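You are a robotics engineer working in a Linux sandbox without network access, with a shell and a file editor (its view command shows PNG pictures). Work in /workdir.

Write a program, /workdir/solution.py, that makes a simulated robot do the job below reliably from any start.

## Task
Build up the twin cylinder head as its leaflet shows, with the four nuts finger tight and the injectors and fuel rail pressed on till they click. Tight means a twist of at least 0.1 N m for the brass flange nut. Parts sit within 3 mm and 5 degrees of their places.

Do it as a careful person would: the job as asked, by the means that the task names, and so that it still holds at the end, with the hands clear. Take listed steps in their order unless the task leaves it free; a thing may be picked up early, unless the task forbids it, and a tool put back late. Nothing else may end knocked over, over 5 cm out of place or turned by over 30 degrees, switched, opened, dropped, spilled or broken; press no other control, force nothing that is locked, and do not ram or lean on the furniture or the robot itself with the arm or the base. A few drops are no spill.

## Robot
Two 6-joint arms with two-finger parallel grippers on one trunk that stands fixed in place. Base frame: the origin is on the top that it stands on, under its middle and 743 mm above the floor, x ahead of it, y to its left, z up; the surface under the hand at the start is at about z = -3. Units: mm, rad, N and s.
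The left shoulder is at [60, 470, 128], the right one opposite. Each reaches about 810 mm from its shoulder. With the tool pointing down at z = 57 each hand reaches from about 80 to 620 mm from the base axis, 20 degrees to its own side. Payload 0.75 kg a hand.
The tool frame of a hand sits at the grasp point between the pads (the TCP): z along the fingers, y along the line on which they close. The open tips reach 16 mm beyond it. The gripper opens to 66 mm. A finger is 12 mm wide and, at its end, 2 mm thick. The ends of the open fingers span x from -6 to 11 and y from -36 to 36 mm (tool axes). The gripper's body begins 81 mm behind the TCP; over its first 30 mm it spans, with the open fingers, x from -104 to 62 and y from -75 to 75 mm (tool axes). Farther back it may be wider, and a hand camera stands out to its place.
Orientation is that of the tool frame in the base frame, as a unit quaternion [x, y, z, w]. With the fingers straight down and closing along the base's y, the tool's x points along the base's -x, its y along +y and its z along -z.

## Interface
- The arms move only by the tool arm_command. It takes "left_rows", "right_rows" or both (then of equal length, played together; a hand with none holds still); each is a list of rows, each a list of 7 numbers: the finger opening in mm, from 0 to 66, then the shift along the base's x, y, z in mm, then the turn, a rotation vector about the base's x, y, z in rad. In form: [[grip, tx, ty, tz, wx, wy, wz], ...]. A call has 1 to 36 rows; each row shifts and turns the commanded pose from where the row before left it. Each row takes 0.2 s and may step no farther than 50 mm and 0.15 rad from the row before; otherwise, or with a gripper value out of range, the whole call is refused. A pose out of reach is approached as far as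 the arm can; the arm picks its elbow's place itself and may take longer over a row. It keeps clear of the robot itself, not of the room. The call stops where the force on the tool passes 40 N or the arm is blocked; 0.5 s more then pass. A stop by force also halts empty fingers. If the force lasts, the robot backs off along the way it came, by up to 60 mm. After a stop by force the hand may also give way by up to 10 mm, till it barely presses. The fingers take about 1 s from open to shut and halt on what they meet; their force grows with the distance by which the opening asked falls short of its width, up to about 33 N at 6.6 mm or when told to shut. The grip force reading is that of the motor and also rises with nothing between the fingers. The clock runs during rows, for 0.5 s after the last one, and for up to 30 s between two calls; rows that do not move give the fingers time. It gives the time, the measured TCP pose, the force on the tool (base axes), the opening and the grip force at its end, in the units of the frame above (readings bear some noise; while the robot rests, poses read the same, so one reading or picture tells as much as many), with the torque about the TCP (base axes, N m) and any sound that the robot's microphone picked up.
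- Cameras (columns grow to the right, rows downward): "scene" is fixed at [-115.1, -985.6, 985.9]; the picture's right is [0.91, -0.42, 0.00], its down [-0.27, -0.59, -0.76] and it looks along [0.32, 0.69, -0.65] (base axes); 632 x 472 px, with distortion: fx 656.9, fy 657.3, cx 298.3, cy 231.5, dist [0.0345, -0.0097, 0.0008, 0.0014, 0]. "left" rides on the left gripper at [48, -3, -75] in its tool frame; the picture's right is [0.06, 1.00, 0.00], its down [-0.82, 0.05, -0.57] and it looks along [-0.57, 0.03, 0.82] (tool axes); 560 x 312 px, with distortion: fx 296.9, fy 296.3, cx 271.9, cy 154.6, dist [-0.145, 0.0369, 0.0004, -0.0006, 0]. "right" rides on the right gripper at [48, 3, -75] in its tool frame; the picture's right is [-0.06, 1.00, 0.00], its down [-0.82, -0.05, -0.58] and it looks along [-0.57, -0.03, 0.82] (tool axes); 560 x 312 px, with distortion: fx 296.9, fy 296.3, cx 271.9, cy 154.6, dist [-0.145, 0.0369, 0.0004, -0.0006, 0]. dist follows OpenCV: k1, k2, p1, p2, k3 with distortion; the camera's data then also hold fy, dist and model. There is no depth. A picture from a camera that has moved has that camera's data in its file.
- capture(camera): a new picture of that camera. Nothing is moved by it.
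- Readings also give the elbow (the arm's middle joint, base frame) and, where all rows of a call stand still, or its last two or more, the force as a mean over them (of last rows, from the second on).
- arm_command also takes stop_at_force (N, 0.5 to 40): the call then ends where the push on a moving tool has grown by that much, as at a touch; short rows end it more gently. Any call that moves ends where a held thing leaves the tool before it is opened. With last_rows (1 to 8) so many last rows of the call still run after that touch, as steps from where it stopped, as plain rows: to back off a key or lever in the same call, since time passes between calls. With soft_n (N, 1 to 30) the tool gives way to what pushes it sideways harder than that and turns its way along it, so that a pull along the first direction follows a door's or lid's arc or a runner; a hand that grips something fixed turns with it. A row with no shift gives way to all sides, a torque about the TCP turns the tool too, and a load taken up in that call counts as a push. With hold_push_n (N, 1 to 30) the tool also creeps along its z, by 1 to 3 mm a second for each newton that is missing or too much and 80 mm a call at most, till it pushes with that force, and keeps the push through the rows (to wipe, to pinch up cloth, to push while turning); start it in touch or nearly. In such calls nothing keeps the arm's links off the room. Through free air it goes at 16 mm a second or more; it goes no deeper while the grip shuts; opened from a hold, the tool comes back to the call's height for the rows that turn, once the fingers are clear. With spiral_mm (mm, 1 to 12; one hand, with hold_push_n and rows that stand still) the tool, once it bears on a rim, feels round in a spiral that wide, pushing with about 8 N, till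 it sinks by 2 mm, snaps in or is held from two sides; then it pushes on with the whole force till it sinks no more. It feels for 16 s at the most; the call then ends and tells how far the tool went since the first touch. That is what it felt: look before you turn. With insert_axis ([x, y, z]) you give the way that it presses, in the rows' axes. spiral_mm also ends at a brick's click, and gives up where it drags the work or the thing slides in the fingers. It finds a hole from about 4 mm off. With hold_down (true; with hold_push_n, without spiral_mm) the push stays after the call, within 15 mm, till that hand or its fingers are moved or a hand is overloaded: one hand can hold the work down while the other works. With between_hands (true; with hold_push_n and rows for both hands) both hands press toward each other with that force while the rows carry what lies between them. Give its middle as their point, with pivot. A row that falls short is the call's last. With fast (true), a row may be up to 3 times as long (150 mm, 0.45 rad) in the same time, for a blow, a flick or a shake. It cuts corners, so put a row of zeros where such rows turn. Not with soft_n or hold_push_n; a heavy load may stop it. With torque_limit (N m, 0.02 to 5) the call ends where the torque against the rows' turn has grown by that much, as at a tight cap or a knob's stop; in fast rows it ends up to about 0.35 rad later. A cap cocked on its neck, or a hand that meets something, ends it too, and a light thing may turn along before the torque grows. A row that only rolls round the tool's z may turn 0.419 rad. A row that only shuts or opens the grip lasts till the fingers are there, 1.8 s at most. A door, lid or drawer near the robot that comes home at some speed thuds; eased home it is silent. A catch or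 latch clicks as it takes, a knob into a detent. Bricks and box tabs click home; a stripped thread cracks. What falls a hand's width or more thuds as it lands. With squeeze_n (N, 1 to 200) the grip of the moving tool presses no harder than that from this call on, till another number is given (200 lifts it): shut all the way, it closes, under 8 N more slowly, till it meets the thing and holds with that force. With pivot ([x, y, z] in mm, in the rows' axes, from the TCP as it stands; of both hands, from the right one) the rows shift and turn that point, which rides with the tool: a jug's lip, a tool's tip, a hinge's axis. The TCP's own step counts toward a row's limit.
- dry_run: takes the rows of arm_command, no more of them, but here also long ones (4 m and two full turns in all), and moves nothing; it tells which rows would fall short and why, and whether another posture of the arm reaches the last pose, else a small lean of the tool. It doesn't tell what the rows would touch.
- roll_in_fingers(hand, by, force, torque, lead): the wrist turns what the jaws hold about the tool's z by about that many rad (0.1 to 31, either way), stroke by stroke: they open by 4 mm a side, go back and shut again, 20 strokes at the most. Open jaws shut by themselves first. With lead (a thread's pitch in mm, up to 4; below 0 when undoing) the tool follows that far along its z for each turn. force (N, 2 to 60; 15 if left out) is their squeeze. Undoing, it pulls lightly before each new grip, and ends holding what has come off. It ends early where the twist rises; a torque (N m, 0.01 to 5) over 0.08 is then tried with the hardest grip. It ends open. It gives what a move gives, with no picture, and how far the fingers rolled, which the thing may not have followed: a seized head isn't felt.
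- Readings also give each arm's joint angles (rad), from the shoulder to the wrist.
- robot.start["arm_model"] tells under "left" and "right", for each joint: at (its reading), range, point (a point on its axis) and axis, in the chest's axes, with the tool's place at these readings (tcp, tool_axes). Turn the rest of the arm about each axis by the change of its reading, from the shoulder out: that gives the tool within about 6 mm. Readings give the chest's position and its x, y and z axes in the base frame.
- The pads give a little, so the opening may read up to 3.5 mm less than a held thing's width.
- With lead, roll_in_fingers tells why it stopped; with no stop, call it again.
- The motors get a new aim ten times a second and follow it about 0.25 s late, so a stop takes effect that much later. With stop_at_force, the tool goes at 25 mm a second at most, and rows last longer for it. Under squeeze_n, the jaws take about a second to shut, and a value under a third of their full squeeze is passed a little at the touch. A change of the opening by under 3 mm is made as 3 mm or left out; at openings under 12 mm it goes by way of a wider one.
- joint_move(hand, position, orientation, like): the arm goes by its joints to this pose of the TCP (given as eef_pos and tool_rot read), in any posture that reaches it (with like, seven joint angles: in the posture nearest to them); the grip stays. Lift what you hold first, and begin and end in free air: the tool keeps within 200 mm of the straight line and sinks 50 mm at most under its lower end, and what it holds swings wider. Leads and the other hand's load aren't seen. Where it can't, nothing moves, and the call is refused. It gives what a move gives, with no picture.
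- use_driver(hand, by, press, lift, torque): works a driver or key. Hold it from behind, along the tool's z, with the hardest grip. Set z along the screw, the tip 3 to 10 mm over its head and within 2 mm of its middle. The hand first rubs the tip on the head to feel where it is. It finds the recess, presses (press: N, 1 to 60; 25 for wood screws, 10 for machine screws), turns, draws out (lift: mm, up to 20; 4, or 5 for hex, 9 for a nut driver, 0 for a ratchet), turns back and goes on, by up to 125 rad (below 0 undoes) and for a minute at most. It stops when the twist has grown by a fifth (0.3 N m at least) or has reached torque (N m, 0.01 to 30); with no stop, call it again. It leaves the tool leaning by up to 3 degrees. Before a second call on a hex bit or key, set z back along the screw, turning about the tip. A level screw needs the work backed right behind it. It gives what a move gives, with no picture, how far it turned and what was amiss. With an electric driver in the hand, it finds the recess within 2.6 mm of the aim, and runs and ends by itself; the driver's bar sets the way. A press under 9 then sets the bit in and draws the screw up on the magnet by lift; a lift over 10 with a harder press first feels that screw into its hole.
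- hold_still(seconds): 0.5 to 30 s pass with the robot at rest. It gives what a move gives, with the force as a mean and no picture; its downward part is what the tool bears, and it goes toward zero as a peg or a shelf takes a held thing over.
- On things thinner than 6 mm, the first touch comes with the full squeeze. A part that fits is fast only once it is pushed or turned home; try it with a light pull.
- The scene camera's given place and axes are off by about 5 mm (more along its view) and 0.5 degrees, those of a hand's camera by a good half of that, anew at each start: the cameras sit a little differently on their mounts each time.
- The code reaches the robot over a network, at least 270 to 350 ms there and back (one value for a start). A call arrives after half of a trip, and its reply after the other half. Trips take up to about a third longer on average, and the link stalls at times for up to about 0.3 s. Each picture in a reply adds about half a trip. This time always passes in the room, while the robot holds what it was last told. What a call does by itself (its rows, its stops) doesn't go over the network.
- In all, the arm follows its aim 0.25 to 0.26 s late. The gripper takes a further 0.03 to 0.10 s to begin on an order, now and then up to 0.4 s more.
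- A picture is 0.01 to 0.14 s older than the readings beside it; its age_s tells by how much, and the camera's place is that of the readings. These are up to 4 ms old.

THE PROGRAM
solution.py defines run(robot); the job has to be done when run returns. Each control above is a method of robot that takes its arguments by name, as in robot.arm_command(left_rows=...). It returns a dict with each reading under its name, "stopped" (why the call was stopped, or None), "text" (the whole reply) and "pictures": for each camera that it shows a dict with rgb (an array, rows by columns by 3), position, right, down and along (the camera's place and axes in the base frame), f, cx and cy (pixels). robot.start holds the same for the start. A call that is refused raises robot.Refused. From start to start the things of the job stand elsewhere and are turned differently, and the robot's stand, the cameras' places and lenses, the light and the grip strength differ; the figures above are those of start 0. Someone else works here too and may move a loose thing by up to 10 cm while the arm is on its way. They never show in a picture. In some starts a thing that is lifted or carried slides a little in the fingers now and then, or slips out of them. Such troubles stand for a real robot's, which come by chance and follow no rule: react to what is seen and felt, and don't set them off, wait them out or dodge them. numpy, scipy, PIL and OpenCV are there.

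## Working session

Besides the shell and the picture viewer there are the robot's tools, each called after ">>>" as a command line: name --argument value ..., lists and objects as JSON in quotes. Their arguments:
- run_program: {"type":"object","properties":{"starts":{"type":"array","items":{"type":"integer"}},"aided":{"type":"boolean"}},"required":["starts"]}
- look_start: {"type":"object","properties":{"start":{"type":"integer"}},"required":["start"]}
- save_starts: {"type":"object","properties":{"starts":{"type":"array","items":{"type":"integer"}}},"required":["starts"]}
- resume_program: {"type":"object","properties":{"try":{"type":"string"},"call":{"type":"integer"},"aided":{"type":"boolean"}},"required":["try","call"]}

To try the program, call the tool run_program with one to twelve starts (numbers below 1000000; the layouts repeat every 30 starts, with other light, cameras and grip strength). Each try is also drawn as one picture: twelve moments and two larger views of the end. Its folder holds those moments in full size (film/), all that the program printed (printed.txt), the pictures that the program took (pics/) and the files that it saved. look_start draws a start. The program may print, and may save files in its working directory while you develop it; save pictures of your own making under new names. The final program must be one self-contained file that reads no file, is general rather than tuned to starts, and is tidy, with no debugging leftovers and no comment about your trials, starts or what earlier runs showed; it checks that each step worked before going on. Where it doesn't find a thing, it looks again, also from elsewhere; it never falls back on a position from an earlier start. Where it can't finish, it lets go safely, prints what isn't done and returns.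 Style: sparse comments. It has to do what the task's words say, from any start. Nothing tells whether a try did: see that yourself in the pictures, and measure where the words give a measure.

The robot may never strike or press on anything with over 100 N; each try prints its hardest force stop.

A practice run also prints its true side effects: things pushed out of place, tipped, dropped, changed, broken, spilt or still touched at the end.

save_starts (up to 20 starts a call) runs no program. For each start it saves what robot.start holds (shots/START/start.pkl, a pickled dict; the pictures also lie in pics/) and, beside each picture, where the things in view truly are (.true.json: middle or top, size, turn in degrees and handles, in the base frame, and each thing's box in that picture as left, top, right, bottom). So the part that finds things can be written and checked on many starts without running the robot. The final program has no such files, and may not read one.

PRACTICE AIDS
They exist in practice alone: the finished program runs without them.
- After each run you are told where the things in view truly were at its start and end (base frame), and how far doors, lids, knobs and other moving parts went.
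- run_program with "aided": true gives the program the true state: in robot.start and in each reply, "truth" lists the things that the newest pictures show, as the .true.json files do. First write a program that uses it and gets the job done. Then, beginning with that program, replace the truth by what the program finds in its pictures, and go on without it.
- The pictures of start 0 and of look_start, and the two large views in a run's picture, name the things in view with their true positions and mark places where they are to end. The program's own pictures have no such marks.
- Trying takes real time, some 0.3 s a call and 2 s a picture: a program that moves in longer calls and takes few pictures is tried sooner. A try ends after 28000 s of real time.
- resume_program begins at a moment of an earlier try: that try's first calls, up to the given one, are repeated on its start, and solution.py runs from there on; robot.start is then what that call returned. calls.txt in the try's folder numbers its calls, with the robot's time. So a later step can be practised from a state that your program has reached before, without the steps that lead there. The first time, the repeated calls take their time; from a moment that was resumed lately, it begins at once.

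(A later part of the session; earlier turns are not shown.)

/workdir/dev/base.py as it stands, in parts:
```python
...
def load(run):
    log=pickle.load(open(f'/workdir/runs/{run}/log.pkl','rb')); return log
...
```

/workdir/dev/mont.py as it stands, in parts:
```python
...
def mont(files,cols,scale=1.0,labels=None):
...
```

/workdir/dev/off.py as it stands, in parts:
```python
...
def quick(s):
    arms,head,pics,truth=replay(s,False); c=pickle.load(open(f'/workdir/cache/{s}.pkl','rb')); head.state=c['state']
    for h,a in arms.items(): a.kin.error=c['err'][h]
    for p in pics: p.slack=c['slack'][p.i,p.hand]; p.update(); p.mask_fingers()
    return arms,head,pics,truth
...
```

```bash
cd /workdir && cat dev/setup1.py dev/wrap.py dev/build.py dev/off.py dev/cache.py dev/show.py dev/e1.py
```

```text
SURVEY=[(1.2,560,.55),(0.8,570,.6),(0.35,570,.6),(-0.1,560,.55),(-0.3,400,.55),(0.25,400,.55),(0.8,400,.55),(1.33,400,.55),(1.45,290,.4),(0.65,290,.4),(-0.15,290,.4)]
VIEWS=[(2.6,.6,0),(1.5,.3,-.3),(1.5,.7,.3),(0,.5,0),(0,-.1,.3),(0,0.1,-.3),(-1.5,.2,.2),(-1.5,.7,-.2)]
def go(a,T,**k):
    q=a.kin.solve(T)
    if q is None: D('unreach'); return False
    a.follow(a.swing(q),**k); return True
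def park(a,roll=0): go(a,a.posture(a.around(0.2,280,330),roll,.2))
def setup(robot):
    arms=[Arm(robot,h) for h in SIDE]; head=Head(); pics={}
    for a in arms: pics[a]=[Picture(robot.start['pictures'][a.hand],a.kin)]
    park(arms[1],1.5)
    for a in arms:
        for h,r,l in (SURVEY if a is arms[0] else SURVEY[::-1]):
            if go(a,a.posture(a.around(h,r,330),2.85,l)): pics[a].append(a.look()); TAG('survey')
        head.tips[a.kin]=(pics[a][0],finger_tips(pics[a]))
        D([len(p.marks) if head.observe(p,True) else 0 for p in pics[a]])
        if head.state is None: D('NO HEAD'); park(a,0); continue
        head.adjust(4); D(head.state)
        c=head.at(-10)[:3,3]
        go(a,a.posture(a.around(1.0,400,330),2.85,.3))
        for roll,lean,sway in VIEWS:
            for extra in np.arange(0,.8,.1):
                P=a.posture(c,roll*.95,lean+extra,sway)
                for d in range(170,330,10):
                    T=a.view(P,d,.42)
                    if T[2,3]>190: break
                q=a.kin.solve(T)
                if q is not None and abs(q[5]-roll)<1.5: break
            if go(a,T):
                p=a.look(); TAG('cal'); pics[a].append(p)
                ok=head.observe(p,True); D(roll,lean+extra,d,len(p.marks))
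                if ok: head.adjust(2)
        go(a,a.posture(a.around(1.0,400,330),-1,.3)); park(a,0)
        for p in pics[a]: head.observe(p)
        head.adjust(3); D(head.state,head.bench,a.kin.error[a.kin.joint_rows]*57.3)
    return arms,head,pics
def all_truth():
    out=[]
    for l in LOG[::-1]:
        for t in l[2].get('truth') or []:
            if not any(o['name']==t['name'] and norm(np.subtract(o['centre'],t['centre']))<4 for o in out): out.append(t)
    return out
import pickle, time, traceback, sys, os
np.set_printoptions(precision=2,suppress=True,linewidth=200)
_dev=open('dev.txt','w')
LOG=[]; TRUTH={}; T0=time.time(); NOW=[0]
def D(*a):
    print(f'[{len(LOG)-1} t={NOW[0]:.0f} r={time.time()-T0:.0f}]',*[round(float(x),2) if isinstance(x,(float,np.floating)) else x for x in a],file=_dev,flush=True)
def TAG(tag,**k): LOG[-1][3].update(tag=tag,**k)
class Proxy:
    def __init__(s,robot):
        s._r=robot; s.start=robot.start; s.Refused=robot.Refused; s.truth=robot.start.get('truth')
        LOG.append(('start',{},s.pack(robot.start),{}))
    def pack(s,r):
        r=dict(r); r['pictures']={c:{**p,'rgb':cv2.imencode('.png',p['rgb'][...,::-1])[1]} for c,p in r.get('pictures',{}).items()}; return r
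    def __getattr__(s,n):
        def f(**k):
            r=getattr(s._r,n)(**k)
            LOG.append((n,k,s.pack(r),{})); NOW[0]=r.get('t',NOW[0]); s.truth=r.get('truth')
            ex={a:b for a,b in r.items() if not a.startswith(('left_','right_','chest','left joints','right joints')) and a not in('t','text','truth','pictures','taken','stops so far') and b is not None}
            if ex: D('  !',n,ex)
            return r
        return f
def guarded(fn,robot):
    try: fn(Proxy(robot))
    except Exception: D(traceback.format_exc()); print(traceback.format_exc()[-400:])
    D('end cpu',time.process_time())
    pickle.dump(LOG,open('log.pkl','wb'))
import sys,glob
src=''.join(open(f).read() for f in sorted(glob.glob('/workdir/src/*.py')))
open('/workdir/dev/sol.py','w').write(src.rstrip()+'\n')
if len(sys.argv)>1:
    src+='\n'+open('/workdir/dev/wrap.py').read()+'\n'+open(sys.argv[1]).read()
open('/workdir/solution.py','w').write(src.rstrip()+'\n')
compile(src,'solution.py','exec')
import sys,glob,pickle,os; sys.path.insert(0,'/workdir/dev')
from sol import *
from mont import mont
np.set_printoptions(precision=2,suppress=True,linewidth=200)
def runof(s): return sorted(glob.glob(f'/workdir/runs/01[3-6]_start{s}'))[-1]
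def unpack(p): return {**p,'rgb':cv2.imdecode(p['rgb'],1)[...,::-1]}
class Fake: pass
def replay(run,calibrate=True):
    run=runof(run) if isinstance(run,int) else '/workdir/runs/'+run
    L=pickle.load(open(run+'/log.pkl','rb')); r=Fake(); r.start=dict(L[0][2]); r.start['pictures']={c:unpack(p) for c,p in r.start['pictures'].items()}
    arms={h:Arm(r,h) for h in SIDE}; pics=[]; truth=[]
    for i,(n,k,rep,tag) in enumerate(L):
        if 'left_finger_gap' in rep: st=rep
        for c,p in rep['pictures'].items():
            if c in arms:
                P=Picture(unpack(p),arms[c].kin,st[c+'_finger_gap']); P.i=i; P.hand=c; P.tag=tag.get('tag','start' if i==0 else ''); P.info=tag; P.truth=rep.get('truth'); pics.append(P)
        if i<84:
          for t in rep.get('truth') or []:
            if not any(o['name']==t['name'] and norm(np.subtract(o['centre'],t['centre']))<4 for o in truth): truth.append(t)
    head=Head()
    if calibrate:
      for h,a in arms.items():
        own=[p for p in pics if p.hand==h]; sv=[p for p in own if p.tag in('start','survey')]
        head.tips[a.kin]=(sv[0],finger_tips(sv))
        for p in sv: head.observe(p,True)
        head.adjust(4)
        for p in own:
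            if p.tag=='cal': head.observe(p,True)
        head.adjust(3)
        for p in own:
            if p.tag in('start','survey','cal'): head.observe(p)
        head.adjust(3)
      for p in pics: p.update(); p.mask_fingers()
    return arms,head,pics,truth
def quick(s):
    arms,head,pics,truth=replay(s,False); c=pickle.load(open(f'/workdir/cache/{s}.pkl','rb')); head.state=c['state']
    for h,a in arms.items(): a.kin.error=c['err'][h]
    for p in pics: p.slack=c['slack'][p.i,p.hand]; p.update(); p.mask_fingers()
    return arms,head,pics,truth
def ortho(p,T,w,h,ppm,ticks=10):
    g=grid((np.arange(int(h*ppm))[::-1]+.5)/ppm-h/2,(np.arange(int(w*ppm))+.5)/ppm-w/2,[0])[:,[1,0,2]]
    uv=p.project(apply(T,g)).astype(np.float32).reshape(int(h*ppm),int(w*ppm),2)
    im=cv2.remap(np.ascontiguousarray(p.rgb[...,::-1]),uv,None,cv2.INTER_CUBIC)
    im=(255*(im/255)**.75).astype(np.uint8)
    if ticks:
        for x in range(-int(w/2/ticks)*ticks,int(w/2)+1,ticks):
            for y in range(-int(h/2/ticks)*ticks,int(h/2)+1,ticks): cv2.circle(im,(int((x+w/2)*ppm),int((h/2-y)*ppm)),2 if x%50==0 and y==0 else 1,(255,255,0),-1)
    return im
from off import *
os.makedirs('/workdir/cache',exist_ok=True)
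for s in range(30):
    arms,head,pics,truth=replay(s)
    pickle.dump(dict(state=head.state,err={h:a.kin.error for h,a in arms.items()},truth=truth,slack={(p.i,p.hand):p.slack for p in pics}),open(f'/workdir/cache/{s}.pkl','wb'))
import sys; sys.path.insert(0,'/workdir/dev')
from base import *
from mont import mont
run,a,b,cols,sc=sys.argv[1],int(sys.argv[2]),int(sys.argv[3]),int(sys.argv[4]),float(sys.argv[5])
S=[s for s in shots(run) if a<=s['i']<=b]
cv2.imwrite('/workdir/v/a.jpg',mont([s['im'] for s in S],cols,sc,[s['i'] for s in S]))
SURVEY=[(1.2,560,.55),(0.8,570,.6),(0.35,570,.6),(-0.1,560,.55),(-0.3,400,.55),(0.25,400,.55),(0.8,400,.55),(1.33,400,.55),(1.45,290,.4),(0.65,290,.4),(-0.15,290,.4)]
VIEWS=[(2.6,.6,0),(1.5,.3,-.3),(1.5,.7,.3),(0,.5,0),(0,-.1,.3),(0,0.1,-.3),(-1.5,.2,.2),(-1.5,.7,-.2)]
def go(a,T,**k):
    q=a.kin.solve(T)
    if q is None: D('unreach'); return False
    a.follow(a.swing(q),**k); return True
def park(a,roll=0): go(a,a.posture(a.around(0.2,280,330),roll,.2))
def setup(robot):
    arms=[Arm(robot,h) for h in SIDE]; head=Head(); pics={}
    for a in arms: pics[a]=[Picture(robot.start['pictures'][a.hand],a.kin)]
    park(arms[1],1.5)
    for a in arms:
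        for h,r,l in (SURVEY if a is arms[0] else SURVEY[::-1]):
            if go(a,a.posture(a.around(h,r,330),2.85,l)): pics[a].append(a.look()); TAG('survey')
        head.tips[a.kin]=(pics[a][0],finger_tips(pics[a]))
        D([len(p.marks) if head.observe(p,True) else 0 for p in pics[a]])
        if head.state is None: D('NO HEAD'); park(a,0); continue
        head.adjust(4); D(head.state)
        c=head.at(-10)[:3,3]
        go(a,a.posture(a.around(1.0,400,330),2.85,.3))
        for roll,lean,sway in VIEWS:
            for extra in np.arange(0,.8,.1):
                P=a.posture(c,roll*.95,lean+extra,sway)
                for d in range(170,330,10):
                    T=a.view(P,d,.42)
                    if T[2,3]>190: break
                q=a.kin.solve(T)
                if q is not None and abs(q[5]-roll)<1.5: break
            if go(a,T):
                p=a.look(); TAG('cal'); pics[a].append(p)
                ok=head.observe(p,True); D(roll,lean+extra,d,len(p.marks))
                if ok: head.adjust(2)
        go(a,a.posture(a.around(1.0,400,330),-1,.3)); park(a,0)
        for p in pics[a]: head.observe(p)
        head.adjust(3); D(head.state,head.bench,a.kin.error[a.kin.joint_rows]*57.3)
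    return arms,head,pics
def all_truth():
    out=[]
    for l in LOG[::-1]:
        for t in l[2].get('truth') or []:
            if not any(o['name']==t['name'] and norm(np.subtract(o['centre'],t['centre']))<4 for o in out): out.append(t)
    return out
def main(robot):
    arms,head,pics=setup(robot); tr=all_truth()
    for a,names in zip(arms,(['tappet','camshaft'],['cap','nut','injector','rail'])):
        for name in names:
            for t in tr:
                c=np.array(t['centre']); l=apply(inv(head.pose),c); r=norm(c[:2]-a.kin.shoulder[:2])
                if name in t['name'] and (c[0]<430 or c[1]<-430) and 220<r<570 and norm(c[:2])>170 and (abs(l[1])>170 or l[0]<-155 or l[0]>110): break
            else: continue
            big=name in('camshaft','rail')
            cands=[shift(*c)@turn(2,np.radians(t['yaw'])+(np.pi/2 if name in('cap','injector') else 0)+k*np.pi)@DOWN@shift(z=-70 if name=='camshaft' else -60) for k in(0,1)]
            cands=[T for T in cands if a.kin.solve(T) is not None]
            if not cands: continue
            T=min(cands,key=lambda T:abs(a.kin.solve(T)[5])); q=a.kin.solve(T)
            up=a.posture(a.around(min(q[0],1.3),min(r,380),230),q[5],.15)
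            go(a,up)
            if go(a,a.view(a.posture(c,q[5],.25),270 if big else 200,.45 if big else .36)): a.look(); TAG('far',thing=t)
            go(a,T); n=len(LOG); a.settle(T); D(name,len(LOG)-n,between(T,a.pose)[:3]); a.look(); TAG('near',thing=t)
            go(a,a.view(a.posture(c,q[5],.25),240)); go(a,up)
        park(a)
def run(robot): guarded(main,robot)
```

View /workdir/start0/pics/000_scene.png

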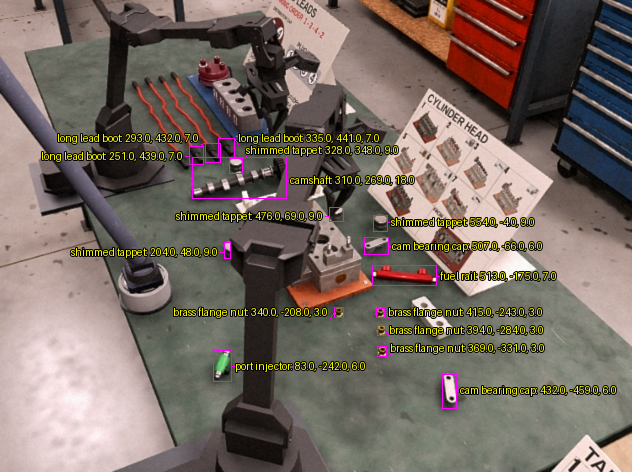

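```bash
cd /workdir && nproc && free -g && df -h . && ls v runs | head -80 && cat dev/mont.py && python3 - <<'E'
import pickle,numpy as np
np.set_printoptions(precision=2,suppress=True,linewidth=200)
for s in range(30):
    c=pickle.load(open(f'cache/{s}.pkl','rb'))
    print(s,c['state'])
    print('   ',' '.join(f"{t['name'].split()[-1][:4]}({t['centre'][0]:.0f},{t['centre'][1]:.0f})" for t in sorted(c['truth'],key=lambda t:t['name'])))
print(c['truth'])
E
```

```text
2
               total        used        free      shared  buff/cache   available
Mem:               3           0           2           0           0           3
Swap:              0           0           0
Filesystem      Size  Used Avail Use% Mounted on
/dev/vda        252G  2.6G   79G   4% /
runs:
002_start1
004_start25
006_start12
006_start20
006_start42
007_start12
008_start12
008_start72
013_start2
013_start3
014_start0
014_start1
014_start10
014_start11
014_start12
014_start13
014_start4
014_start5
014_start6
014_start7
014_start8
014_start9
015_start14
015_start15
015_start16
015_start17
015_start18
015_start19
015_start20
015_start21
016_start22
016_start23
016_start24
016_start25
016_start26
016_start27
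016_start28
016_start29

v:
a.jpg
a.png
b.jpg
import cv2,sys,numpy as np
def mont(files,cols,scale=1.0,labels=None):
    ims=[cv2.imread(f) if isinstance(f,str) else f for f in files]
    ims=[cv2.resize(i,None,fx=scale,fy=scale,interpolation=cv2.INTER_CUBIC if scale>1 else cv2.INTER_AREA) for i in ims]
    h=max(i.shape[0] for i in ims);w=max(i.shape[1] for i in ims)
    rows=(len(ims)+cols-1)//cols
    o=np.zeros((rows*h,cols*w,3),np.uint8)
    for k,i in enumerate(ims):
        r,c=divmod(k,cols); o[r*h:r*h+i.shape[0],c*w:c*w+i.shape[1]]=i
        if labels: cv2.putText(o,str(labels[k]),(c*w+4,r*h+16),0,0.5,(0,255,255),1,cv2.LINE_AA)
    return o
if __name__=='__main__':
    out,cols,scale=sys.argv[1],int(sys.argv[2]),float(sys.argv[3])
    fs=sys.argv[4:]
    cv2.imwrite(out,mont(fs,cols,scale,[f.replace('runs/','').replace('pics/','').replace('.png','')[-30:] for f in fs]))
0 [368.28 -47.04  72.88   0.02   0.95]
    nut(369,-331) nut(415,-243) nut(340,-208) nut(394,-284) cap(432,-459) cap(507,-66) cams(310,269) leaf(691,-72) char(653,680) rail(513,-175) boot(293,432) boot(335,441) boot(251,439) boot(209,430) inje(83,-242) inje(251,-73) tapp(328,348) tapp(476,69) tapp(204,48) tapp(554,-4)
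1 [331.26  48.09  65.95  -0.13   0.93]
    nut(313,-209) nut(359,-230) nut(246,-184) nut(109,42) cap(455,112) cap(262,-254) cams(396,269) leaf(647,12) char(714,729) rail(265,-348) boot(365,537) boot(323,534) boot(282,547) inje(359,-167) inje(484,-10) tapp(527,321) tapp(200,104) tapp(414,484) tapp(473,175)
2 [331.05  41.08  69.19  -0.1    0.98]
    nut(132,-7) nut(171,-3) nut(138,-169) nut(208,-137) cap(481,-103) cap(417,-26) cams(437,183) leaf(653,16) char(697,735) rail(174,-285) boot(312,527) boot(355,532) boot(271,539) boot(229,535) inje(281,-130) inje(576,-252) tapp(506,406) tapp(182,192) tapp(530,166) tapp(288,217)
3 [356.09 -13.12  78.31  -0.04   1.05]
    nut(212,157) nut(490,-147) nut(509,-345) nut(358,-250) cap(366,-362) cap(157,-44) cams(410,152) leaf(667,-44) char(682,693) rail(190,-248) boot(308,467) boot(350,474) boot(266,477) boot(224,471) inje(521,51) inje(442,-379) tapp(155,217) tapp(237,336) tapp(506,-50) tapp(382,336)
4 [311.82 -17.12  80.1   -0.1    1.02]
    nut(181,-104) nut(570,-308) nut(135,-209) nut(436,56) cap(425,-12) cap(227,-280) cams(279,155) leaf(634,-49) char(688,670) rail(157,-160) boot(343,472) boot(300,469) inje(501,143) inje(345,-210) tapp(559,231) tapp(129,301) tapp(402,343) tapp(267,335)
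5 [335.78  41.01  83.99  -0.     1.07]
    nut(112,-18) nut(241,-301) nut(430,-298) nut(520,-237) cap(495,-21) cap(383,-175) cams(491,173) leaf(656,-22) char(641,755) rail(106,-201) boot(316,526) boot(274,518) boot(190,519) inje(475,-127) inje(318,-143) tapp(340,359) tapp(596,391) tapp(141,110) tapp(657,244)
6 [351.95 -61.3   73.34  -0.11   1.01]
    nut(130,-177) nut(319,-294) nut(327,-466) nut(369,-212) cap(138,-358) cap(232,-279) cams(194,33) leaf(664,-163) char(723,624) rail(484,-438) boot(335,424) boot(378,427) boot(251,433) boot(294,436) inje(458,-89) inje(487,-182) tapp(251,286) tapp(462,229) tapp(637,233) tapp(404,287)
7 [341.93  58.31  78.36   0.04   1.07]
    nut(205,50) nut(147,-18) nut(518,129) nut(268,-259) cap(487,-76) cap(521,-163) cams(480,295) leaf(661,73) char(610,791) rail(210,-63) boot(256,535) boot(298,545) inje(132,-148) inje(558,-257) tapp(160,180) tapp(594,338) tapp(519,43) tapp(143,296) leaf(359,-811)
8 [ 345.56 -135.8    69.53    0.08    0.95]
    nut(176,-60) nut(510,-171) nut(470,-281) nut(417,-320) cap(360,-385) cap(294,-459) cams(368,90) leaf(643,-66) char(592,602) rail(473,-484) boot(287,347) boot(245,336) boot(161,331) boot(203,342) inje(264,-312) inje(595,-329) tapp(470,-92) tapp(373,268) tapp(144,204) tapp(301,259)
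9 [ 371.17 -113.7    76.41    0.12    0.96]
    nut(525,-443) nut(565,-281) nut(468,-400) nut(331,-283) cap(487,-542) cap(492,-289) cams(382,114) leaf(685,-78) char(583,635) rail(241,-286) boot(289,367) boot(248,354) boot(165,344) boot(206,357) inje(519,-161) inje(359,-432) tapp(189,-60) tapp(509,60) tapp(182,23) tapp(420,209)
10 [ 343.72 -109.84   70.06    0.12    0.94]
    nut(505,-294) nut(311,-276) nut(645,-333) nut(347,-467) cap(220,-557) cap(476,-45) cams(355,111) leaf(650,-70) char(558,632) rail(467,-189) boot(222,352) boot(263,364) boot(139,342) boot(180,355) inje(438,-558) inje(484,-423) tapp(199,30) tapp(318,236) tapp(196,134) tapp(412,311)
11 [ 354.6  -126.52   72.74    0.06    1.03]
    nut(348,-587) nut(484,-118) nut(475,-269) nut(167,-185) cap(555,-443) cap(480,-187) cams(385,102) leaf(676,-106) char(613,612) rail(327,-406) boot(304,360) boot(263,349) boot(179,344) boot(221,355) inje(540,-171) inje(454,-516) tapp(252,204) tapp(187,102) tapp(486,-5) tapp(513,-63)
12 [344.43   3.12  77.64  -0.01   1.02]
    nut(442,93) nut(569,-381) nut(173,23) nut(331,-339) cap(258,-281) cap(465,-139) cams(534,342) leaf(638,-17) char(666,706) rail(409,-202) boot(293,478) boot(335,484) boot(251,487) inje(571,-312) inje(394,-371) tapp(319,312) tapp(246,346) tapp(476,-27) tapp(131,144)
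13 [ 326.69 -152.3    66.01   -0.01    0.93]
    nut(508,-436) nut(221,-411) nut(155,-86) nut(353,-378) cap(450,-293) cap(226,-298) cams(474,125) leaf(645,-103) char(631,566) rail(388,-498) boot(264,328) boot(306,336) boot(180,329) boot(222,336) inje(114,-314) inje(210,-215) tapp(202,210) tapp(87,-78) tapp(191,85) tapp(163,28)
14 [ 336.52 -128.43   74.93    0.03    0.96]
    nut(520,-368) nut(246,-402) nut(543,-460) nut(285,-483) cap(132,-230) cap(484,-253) cams(292,37) leaf(662,-111) char(617,602) rail(284,-590) boot(303,358) boot(261,349) boot(177,346) boot(219,355) inje(508,-170) inje(363,-365) tapp(279,239) tapp(293,173) tapp(466,-15) tapp(451,-119)
15 [ 357.75 -138.08   72.76    0.07    0.99]
    nut(193,-461) nut(278,-362) nut(200,-410) nut(461,-213) cap(421,-348) cap(451,-507) cams(298,38) leaf(672,-115) char(602,602) rail(548,-249) boot(296,347) boot(255,336) boot(171,330) boot(213,341) inje(528,-485) inje(473,-147) tapp(394,216) tapp(198,-109) tapp(363,274) tapp(474,-58)
16 [372.63  43.91  83.1   -0.03   1.05]
    nut(609,-202) nut(160,-213) nut(246,-256) nut(204,65) cap(401,-117) cap(381,-215) cams(410,270) leaf(672,89) char(676,761) rail(432,-388) boot(349,533) boot(307,526) boot(265,535) boot(223,527) inje(77,-62) inje(96,-283) tapp(179,229) tapp(551,373) tapp(521,112) tapp(403,399)
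17 [299.36 -55.67  73.1   -0.07   0.92]
    nut(99,-44) nut(190,29) nut(277,-230) nut(280,-471) cap(455,-210) cap(220,-326) cams(360,170) leaf(626,-72) char(649,648) rail(371,-512) boot(313,435) boot(271,430) boot(229,440) boot(187,435) inje(391,-51) inje(345,-241) tapp(452,95) tapp(395,382) tapp(399,87) tapp(165,288)
18 [360.5  -15.22  73.93  -0.02   0.94]
    nut(219,5) nut(443,-384) nut(155,-39) nut(184,-351) cap(494,-100) cap(471,22) cams(402,215) leaf(684,-20) char(663,709) rail(430,-292) boot(298,469) boot(340,477) boot(256,477) boot(214,469) inje(264,-154) inje(546,-219) tapp(404,292) tapp(545,49) tapp(193,209) tapp(472,359)
19 [320.78  14.13  70.81  -0.04   0.97]
    nut(233,-220) nut(189,-316) nut(222,-456) nut(360,-372) cap(503,-178) cap(164,-253) cams(402,348) leaf(626,83) char(656,719) rail(479,-353) boot(322,502) boot(279,496) inje(182,-379) inje(381,-130) tapp(192,263) tapp(103,196) tapp(279,417) tapp(298,335)
20 [347.28 -28.6   71.97  -0.05   1.01]
    nut(391,-354) nut(403,-271) nut(131,-107) nut(327,-245) cap(141,-1) cap(82,-151) cams(341,205) leaf(673,-47) char(690,669) rail(205,-323) boot(310,451) boot(353,457) boot(227,457) boot(269,462) inje(451,-60) inje(627,-302) tapp(469,337) tapp(520,104) tapp(233,313) tapp(594,228)
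21 [365.36  37.71  75.64  -0.11   0.96]
    nut(131,-168) nut(453,-125) nut(423,-186) nut(174,-244) cap(470,70) cap(514,-22) cams(455,293) leaf(684,3) char(741,721) rail(226,-85) boot(395,524) boot(352,520) boot(269,529) boot(312,533) inje(514,-235) inje(254,-271) tapp(489,469) tapp(362,325) tapp(537,144) tapp(703,271)
22 [366.56 -36.16  79.37  -0.03   1.03]
    nut(224,52) nut(85,-253) nut(396,-448) nut(356,-454) cap(608,-293) cap(199,-98) cams(427,184) leaf(691,12) char(683,678) rail(341,-272) boot(355,453) boot(313,446) boot(229,448) boot(271,455) inje(494,-179) inje(313,-367) tapp(511,390) tapp(227,217) tapp(414,358) tapp(170,263)
23 [329.55  65.86  71.35   0.02   0.94]
    nut(181,69) nut(166,-142) nut(176,-48) nut(297,-229) cap(399,-124) cap(278,-155) cams(301,247) leaf(649,65) char(622,784) rail(473,-388) boot(302,548) boot(260,540) inje(122,14) inje(173,-212) tapp(469,70) tapp(215,371) tapp(386,473) tapp(503,251) leaf(318,-809)
24 [279.63 -43.08  72.83  -0.1    0.92]
    nut(396,-133) nut(325,-282) nut(138,-293) nut(172,-476) cap(165,-237) cap(421,-185) cams(339,175) leaf(594,-78) char(649,641) rail(384,-470) boot(304,442) boot(261,439) boot(220,451) boot(178,447) inje(244,-272) inje(85,-62) tapp(176,172) tapp(393,-65) tapp(429,70) tapp(414,293)
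25 [371.95  63.26  71.4   -0.04   0.93]
    nut(431,-170) nut(454,-220) nut(469,-17) nut(475,-106) cap(342,-157) cap(221,3) cams(415,292) leaf(669,13) char(690,779) rail(151,-152) boot(360,556) boot(318,549) boot(276,558) boot(234,551) inje(342,-332) inje(337,-75) tapp(501,217) tapp(244,125) tapp(289,453) tapp(302,370)
26 [355.98  87.4   70.22   0.06   0.94]
    nut(378,-87) nut(549,-300) nut(342,-128) nut(258,-276) cap(469,-72) cap(527,23) cams(444,145) leaf(674,109) char(611,826) rail(394,-248) boot(261,563) boot(303,574) boot(177,558) inje(533,-196) inje(87,-67) tapp(372,453) tapp(625,378) tapp(522,339) tapp(355,528) leaf(388,-780)
27 [ 329.88 -134.35   74.68    0.03    0.97]
    nut(577,-416) nut(494,-455) nut(204,-246) nut(387,-300) cap(394,-370) cap(455,-100) cams(367,95) leaf(659,-126) char(607,599) rail(485,-192) boot(252,344) boot(293,354) boot(209,351) boot(168,341) inje(434,-47) inje(538,-320) tapp(85,125) tapp(333,236) tapp(415,162) tapp(116,-89)
28 [ 311.66 -110.56   78.86   -0.08    1.02]
    nut(383,-291) nut(368,-432) nut(253,-301) nut(111,-282) cap(320,-294) cap(460,-253) cams(142,223) leaf(635,-133) char(667,587) rail(537,-511) boot(328,377) boot(286,372) boot(244,383) boot(202,378) inje(405,-226) inje(108,-183) tapp(614,147) tapp(476,-112) tapp(501,10) tapp(157,-62)
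29 [ 372.78 -103.66   69.19    0.1     0.92]
    nut(395,-348) nut(164,-214) nut(607,-413) nut(344,-456) cap(449,-288) cap(478,-427) cams(287,53) leaf(694,-34) char(602,635) rail(698,-363) boot(261,361) boot(178,354) boot(302,373) boot(219,365) inje(429,-554) inje(344,-299) tapp(382,303) tapp(109,146) tapp(211,212) tapp(519,-30)
[{'name': 'shimmed tappet', 'centre': [382.0, 303.0, 6.0], 'size': [30.0, 30.0, 24.0], 'yaw': -111.0, 'tilt': 0, 'foot_top_z': [-6.0, 18.0]}, {'name': 'shimmed tappet', 'centre': [109.0, 146.0, 6.0], 'size': [30.0, 30.0, 24.0], 'yaw': 179.0, 'tilt': 0, 'foot_top_z': [-6.0, 18.0]}, {'name': 'shimmed tappet', 'centre': [211.0, 212.0, 6.0], 'size': [30.0, 30.0, 24.0], 'yaw': -28.0, 'tilt': 0, 'foot_top_z': [-6.0, 18.0]}, {'name': 'shimmed tappet', 'centre': [519.0, -30.0, 6.0], 'size': [30.0, 30.0, 24.0], 'yaw': -173.0, 'tilt': 0, 'foot_top_z': [-6.0, 18.0]}, {'name': 'camshaft', 'centre': [287.0, 53.0, 15.0], 'size': [236.0, 58.0, 58.0], 'yaw': -172.0, 'tilt': 9, 'foot_top_z': [-27.0, 57.0]}, {'name': 'cam bearing cap', 'centre': [449.0, -288.0, 3.0], 'size': [17.0, 59.0, 18.0], 'yaw': 18.0, 'tilt': 0, 'foot_top_z': [-6.0, 12.0]}, {'name': 'cam bearing cap', 'centre': [478.0, -427.0, 3.0], 'size': [17.0, 59.0, 18.0], 'yaw': 113.0, 'tilt': 0, 'foot_top_z': [-6.0, 12.0]}, {'name': 'brass flange nut', 'centre': [395.0, -348.0, 0.0], 'size': [16.0, 16.0, 12.0], 'yaw': 176.0, 'tilt': 0, 'foot_top_z': [-6.0, 6.0]}, {'name': 'brass flange nut', 'centre': [164.0, -214.0, 0.0], 'size': [16.0, 16.0, 12.0], 'yaw': 122.0, 'tilt': 0, 'foot_top_z': [-6.0, 6.0]}, {'name': 'brass flange nut', 'centre': [607.0, -413.0, 0.0], 'size': [16.0, 16.0, 12.0], 'yaw': 89.0, 'tilt': 0, 'foot_top_z': [-6.0, 6.0]}, {'name': 'brass flange nut', 'centre': [344.0, -456.0, 0.0], 'size':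 [16.0, 16.0, 12.0], 'yaw': 114.0, 'tilt': 0, 'foot_top_z': [-6.0, 6.0]}, {'name': 'port injector', 'centre': [429.0, -554.0, 3.0], 'size': [19.0, 27.0, 61.0], 'yaw': 126.0, 'tilt': 90, 'foot_top_z': [-9.0, 15.0]}, {'name': 'port injector', 'centre': [344.0, -299.0, 3.0], 'size': [19.0, 27.0, 61.0], 'yaw': 71.0, 'tilt': 90, 'foot_top_z': [-9.0, 15.0]}, {'name': 'fuel rail', 'centre': [698.0, -363.0, 4.0], 'size': [129.0, 20.0, 26.0], 'yaw': -29.0, 'tilt': 97, 'foot_top_z': [-8.0, 16.0]}, {'name': 'long lead boot', 'centre': [261.0, 361.0, 4.0], 'size': [22.0, 22.0, 76.0], 'yaw': 5.0, 'tilt': 90, 'foot_top_z': [-10.0, 19.0]}, {'name': 'long lead boot', 'centre': [178.0, 354.0, 4.0], 'size': [22.0, 22.0, 76.0], 'yaw': 5.0, 'tilt': 90, 'foot_top_z': [-10.0, 19.0]}, {'name': 'cylinder head leaflet', 'centre': [694.0, -34.0, 123.0], 'size': [410.0, 188.0, 259.0], 'yaw': -85.0, 'tilt': 0, 'foot_top_z': [-6.0, 253.0]}, {'name': 'firing order chart', 'centre': [602.0, 635.0, 129.0], 'size': [428.0, 196.0, 270.0], 'yaw': -85.0, 'tilt': 0, 'foot_top_z': [-6.0, 264.0]}, {'name': 'long lead boot', 'centre': [302.0, 373.0, 4.0], 'size': [22.0, 22.0, 76.0], 'yaw': 5.0, 'tilt': 90, 'foot_top_z': [-10.0, 19.0]}, {'name': 'long lead boot', 'centre': [219.0, 365.0, 4.0], 'size': [22.0, 22.0, 76.0], 'yaw': 5.0, 'tilt': 90, 'foot_top_z': [-10.0, 19.0]}]
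```

```bash
cd /workdir && cat > /tmp/a.py <<'E'
import sys; sys.path.insert(0,'dev')
from off import *
arms,head,pics,truth=quick(12)
sel=[p for p in pics if p.tag in('near','far')]+[p for p in pics if p.tag=='cal'][::4]
cv2.imwrite('v/a.jpg',mont([p.rgb[...,::-1].copy() for p in sel[:15]],3,1,[p.tag+str(p.i) for p in sel]))
E
python3 /tmp/a.py; cat runs/014_start12/dev.txt | tail -20
```

```text
[38 t=67 r=45] -1.5 0.2 210 5
[40 t=70 r=47] -1.5 0.7 280 5
[42 t=78 r=51] [325.85 -10.01  77.26  -0.05   1.02] -4.61 [ 0.   -0.26  0.28  2.84  2.46  0.82]
[64 t=112 r=76] [0, 0, 0, 0, 0, 0, 0, 0, 0, 0, 0, 0]
[64 t=112 r=76] [325.85 -10.01  77.26  -0.05   1.02]
[67 t=118 r=79] 2.6 0.6 220 7
[69 t=122 r=82] 1.5 0.3 240 6
[71 t=126 r=84] 1.5 0.7 250 7
[73 t=130 r=87] 0 0.5 260 6
[75 t=133 r=89] 0 -0.1 210 7
[77 t=136 r=91] 0 0.1 220 7
[79 t=141 r=93] -1.5 0.2 230 5
[81 t=144 r=95] -1.5 0.7 240 6
[83 t=151 r=98] [344.2    3.29  77.57  -0.01   1.02] -4.17 [ 0.33  0.02  0.14  2.77 -3.6   1.44]
[88 t=160 r=102] tappet 1 [-0.07 -0.1  -0.32]
[99 t=177 r=109] cap 3 [ 0.59 -0.16  0.91]
[111 t=194 r=117] nut 5 [0.24 0.67 0.62]
[120 t=209 r=124] injector 2 [ 0.13 -0.72  0.52]
[131 t=225 r=132] rail 4 [0.67 0.57 0.1 ]
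[135 t=233 r=135] end cpu 3.09
```

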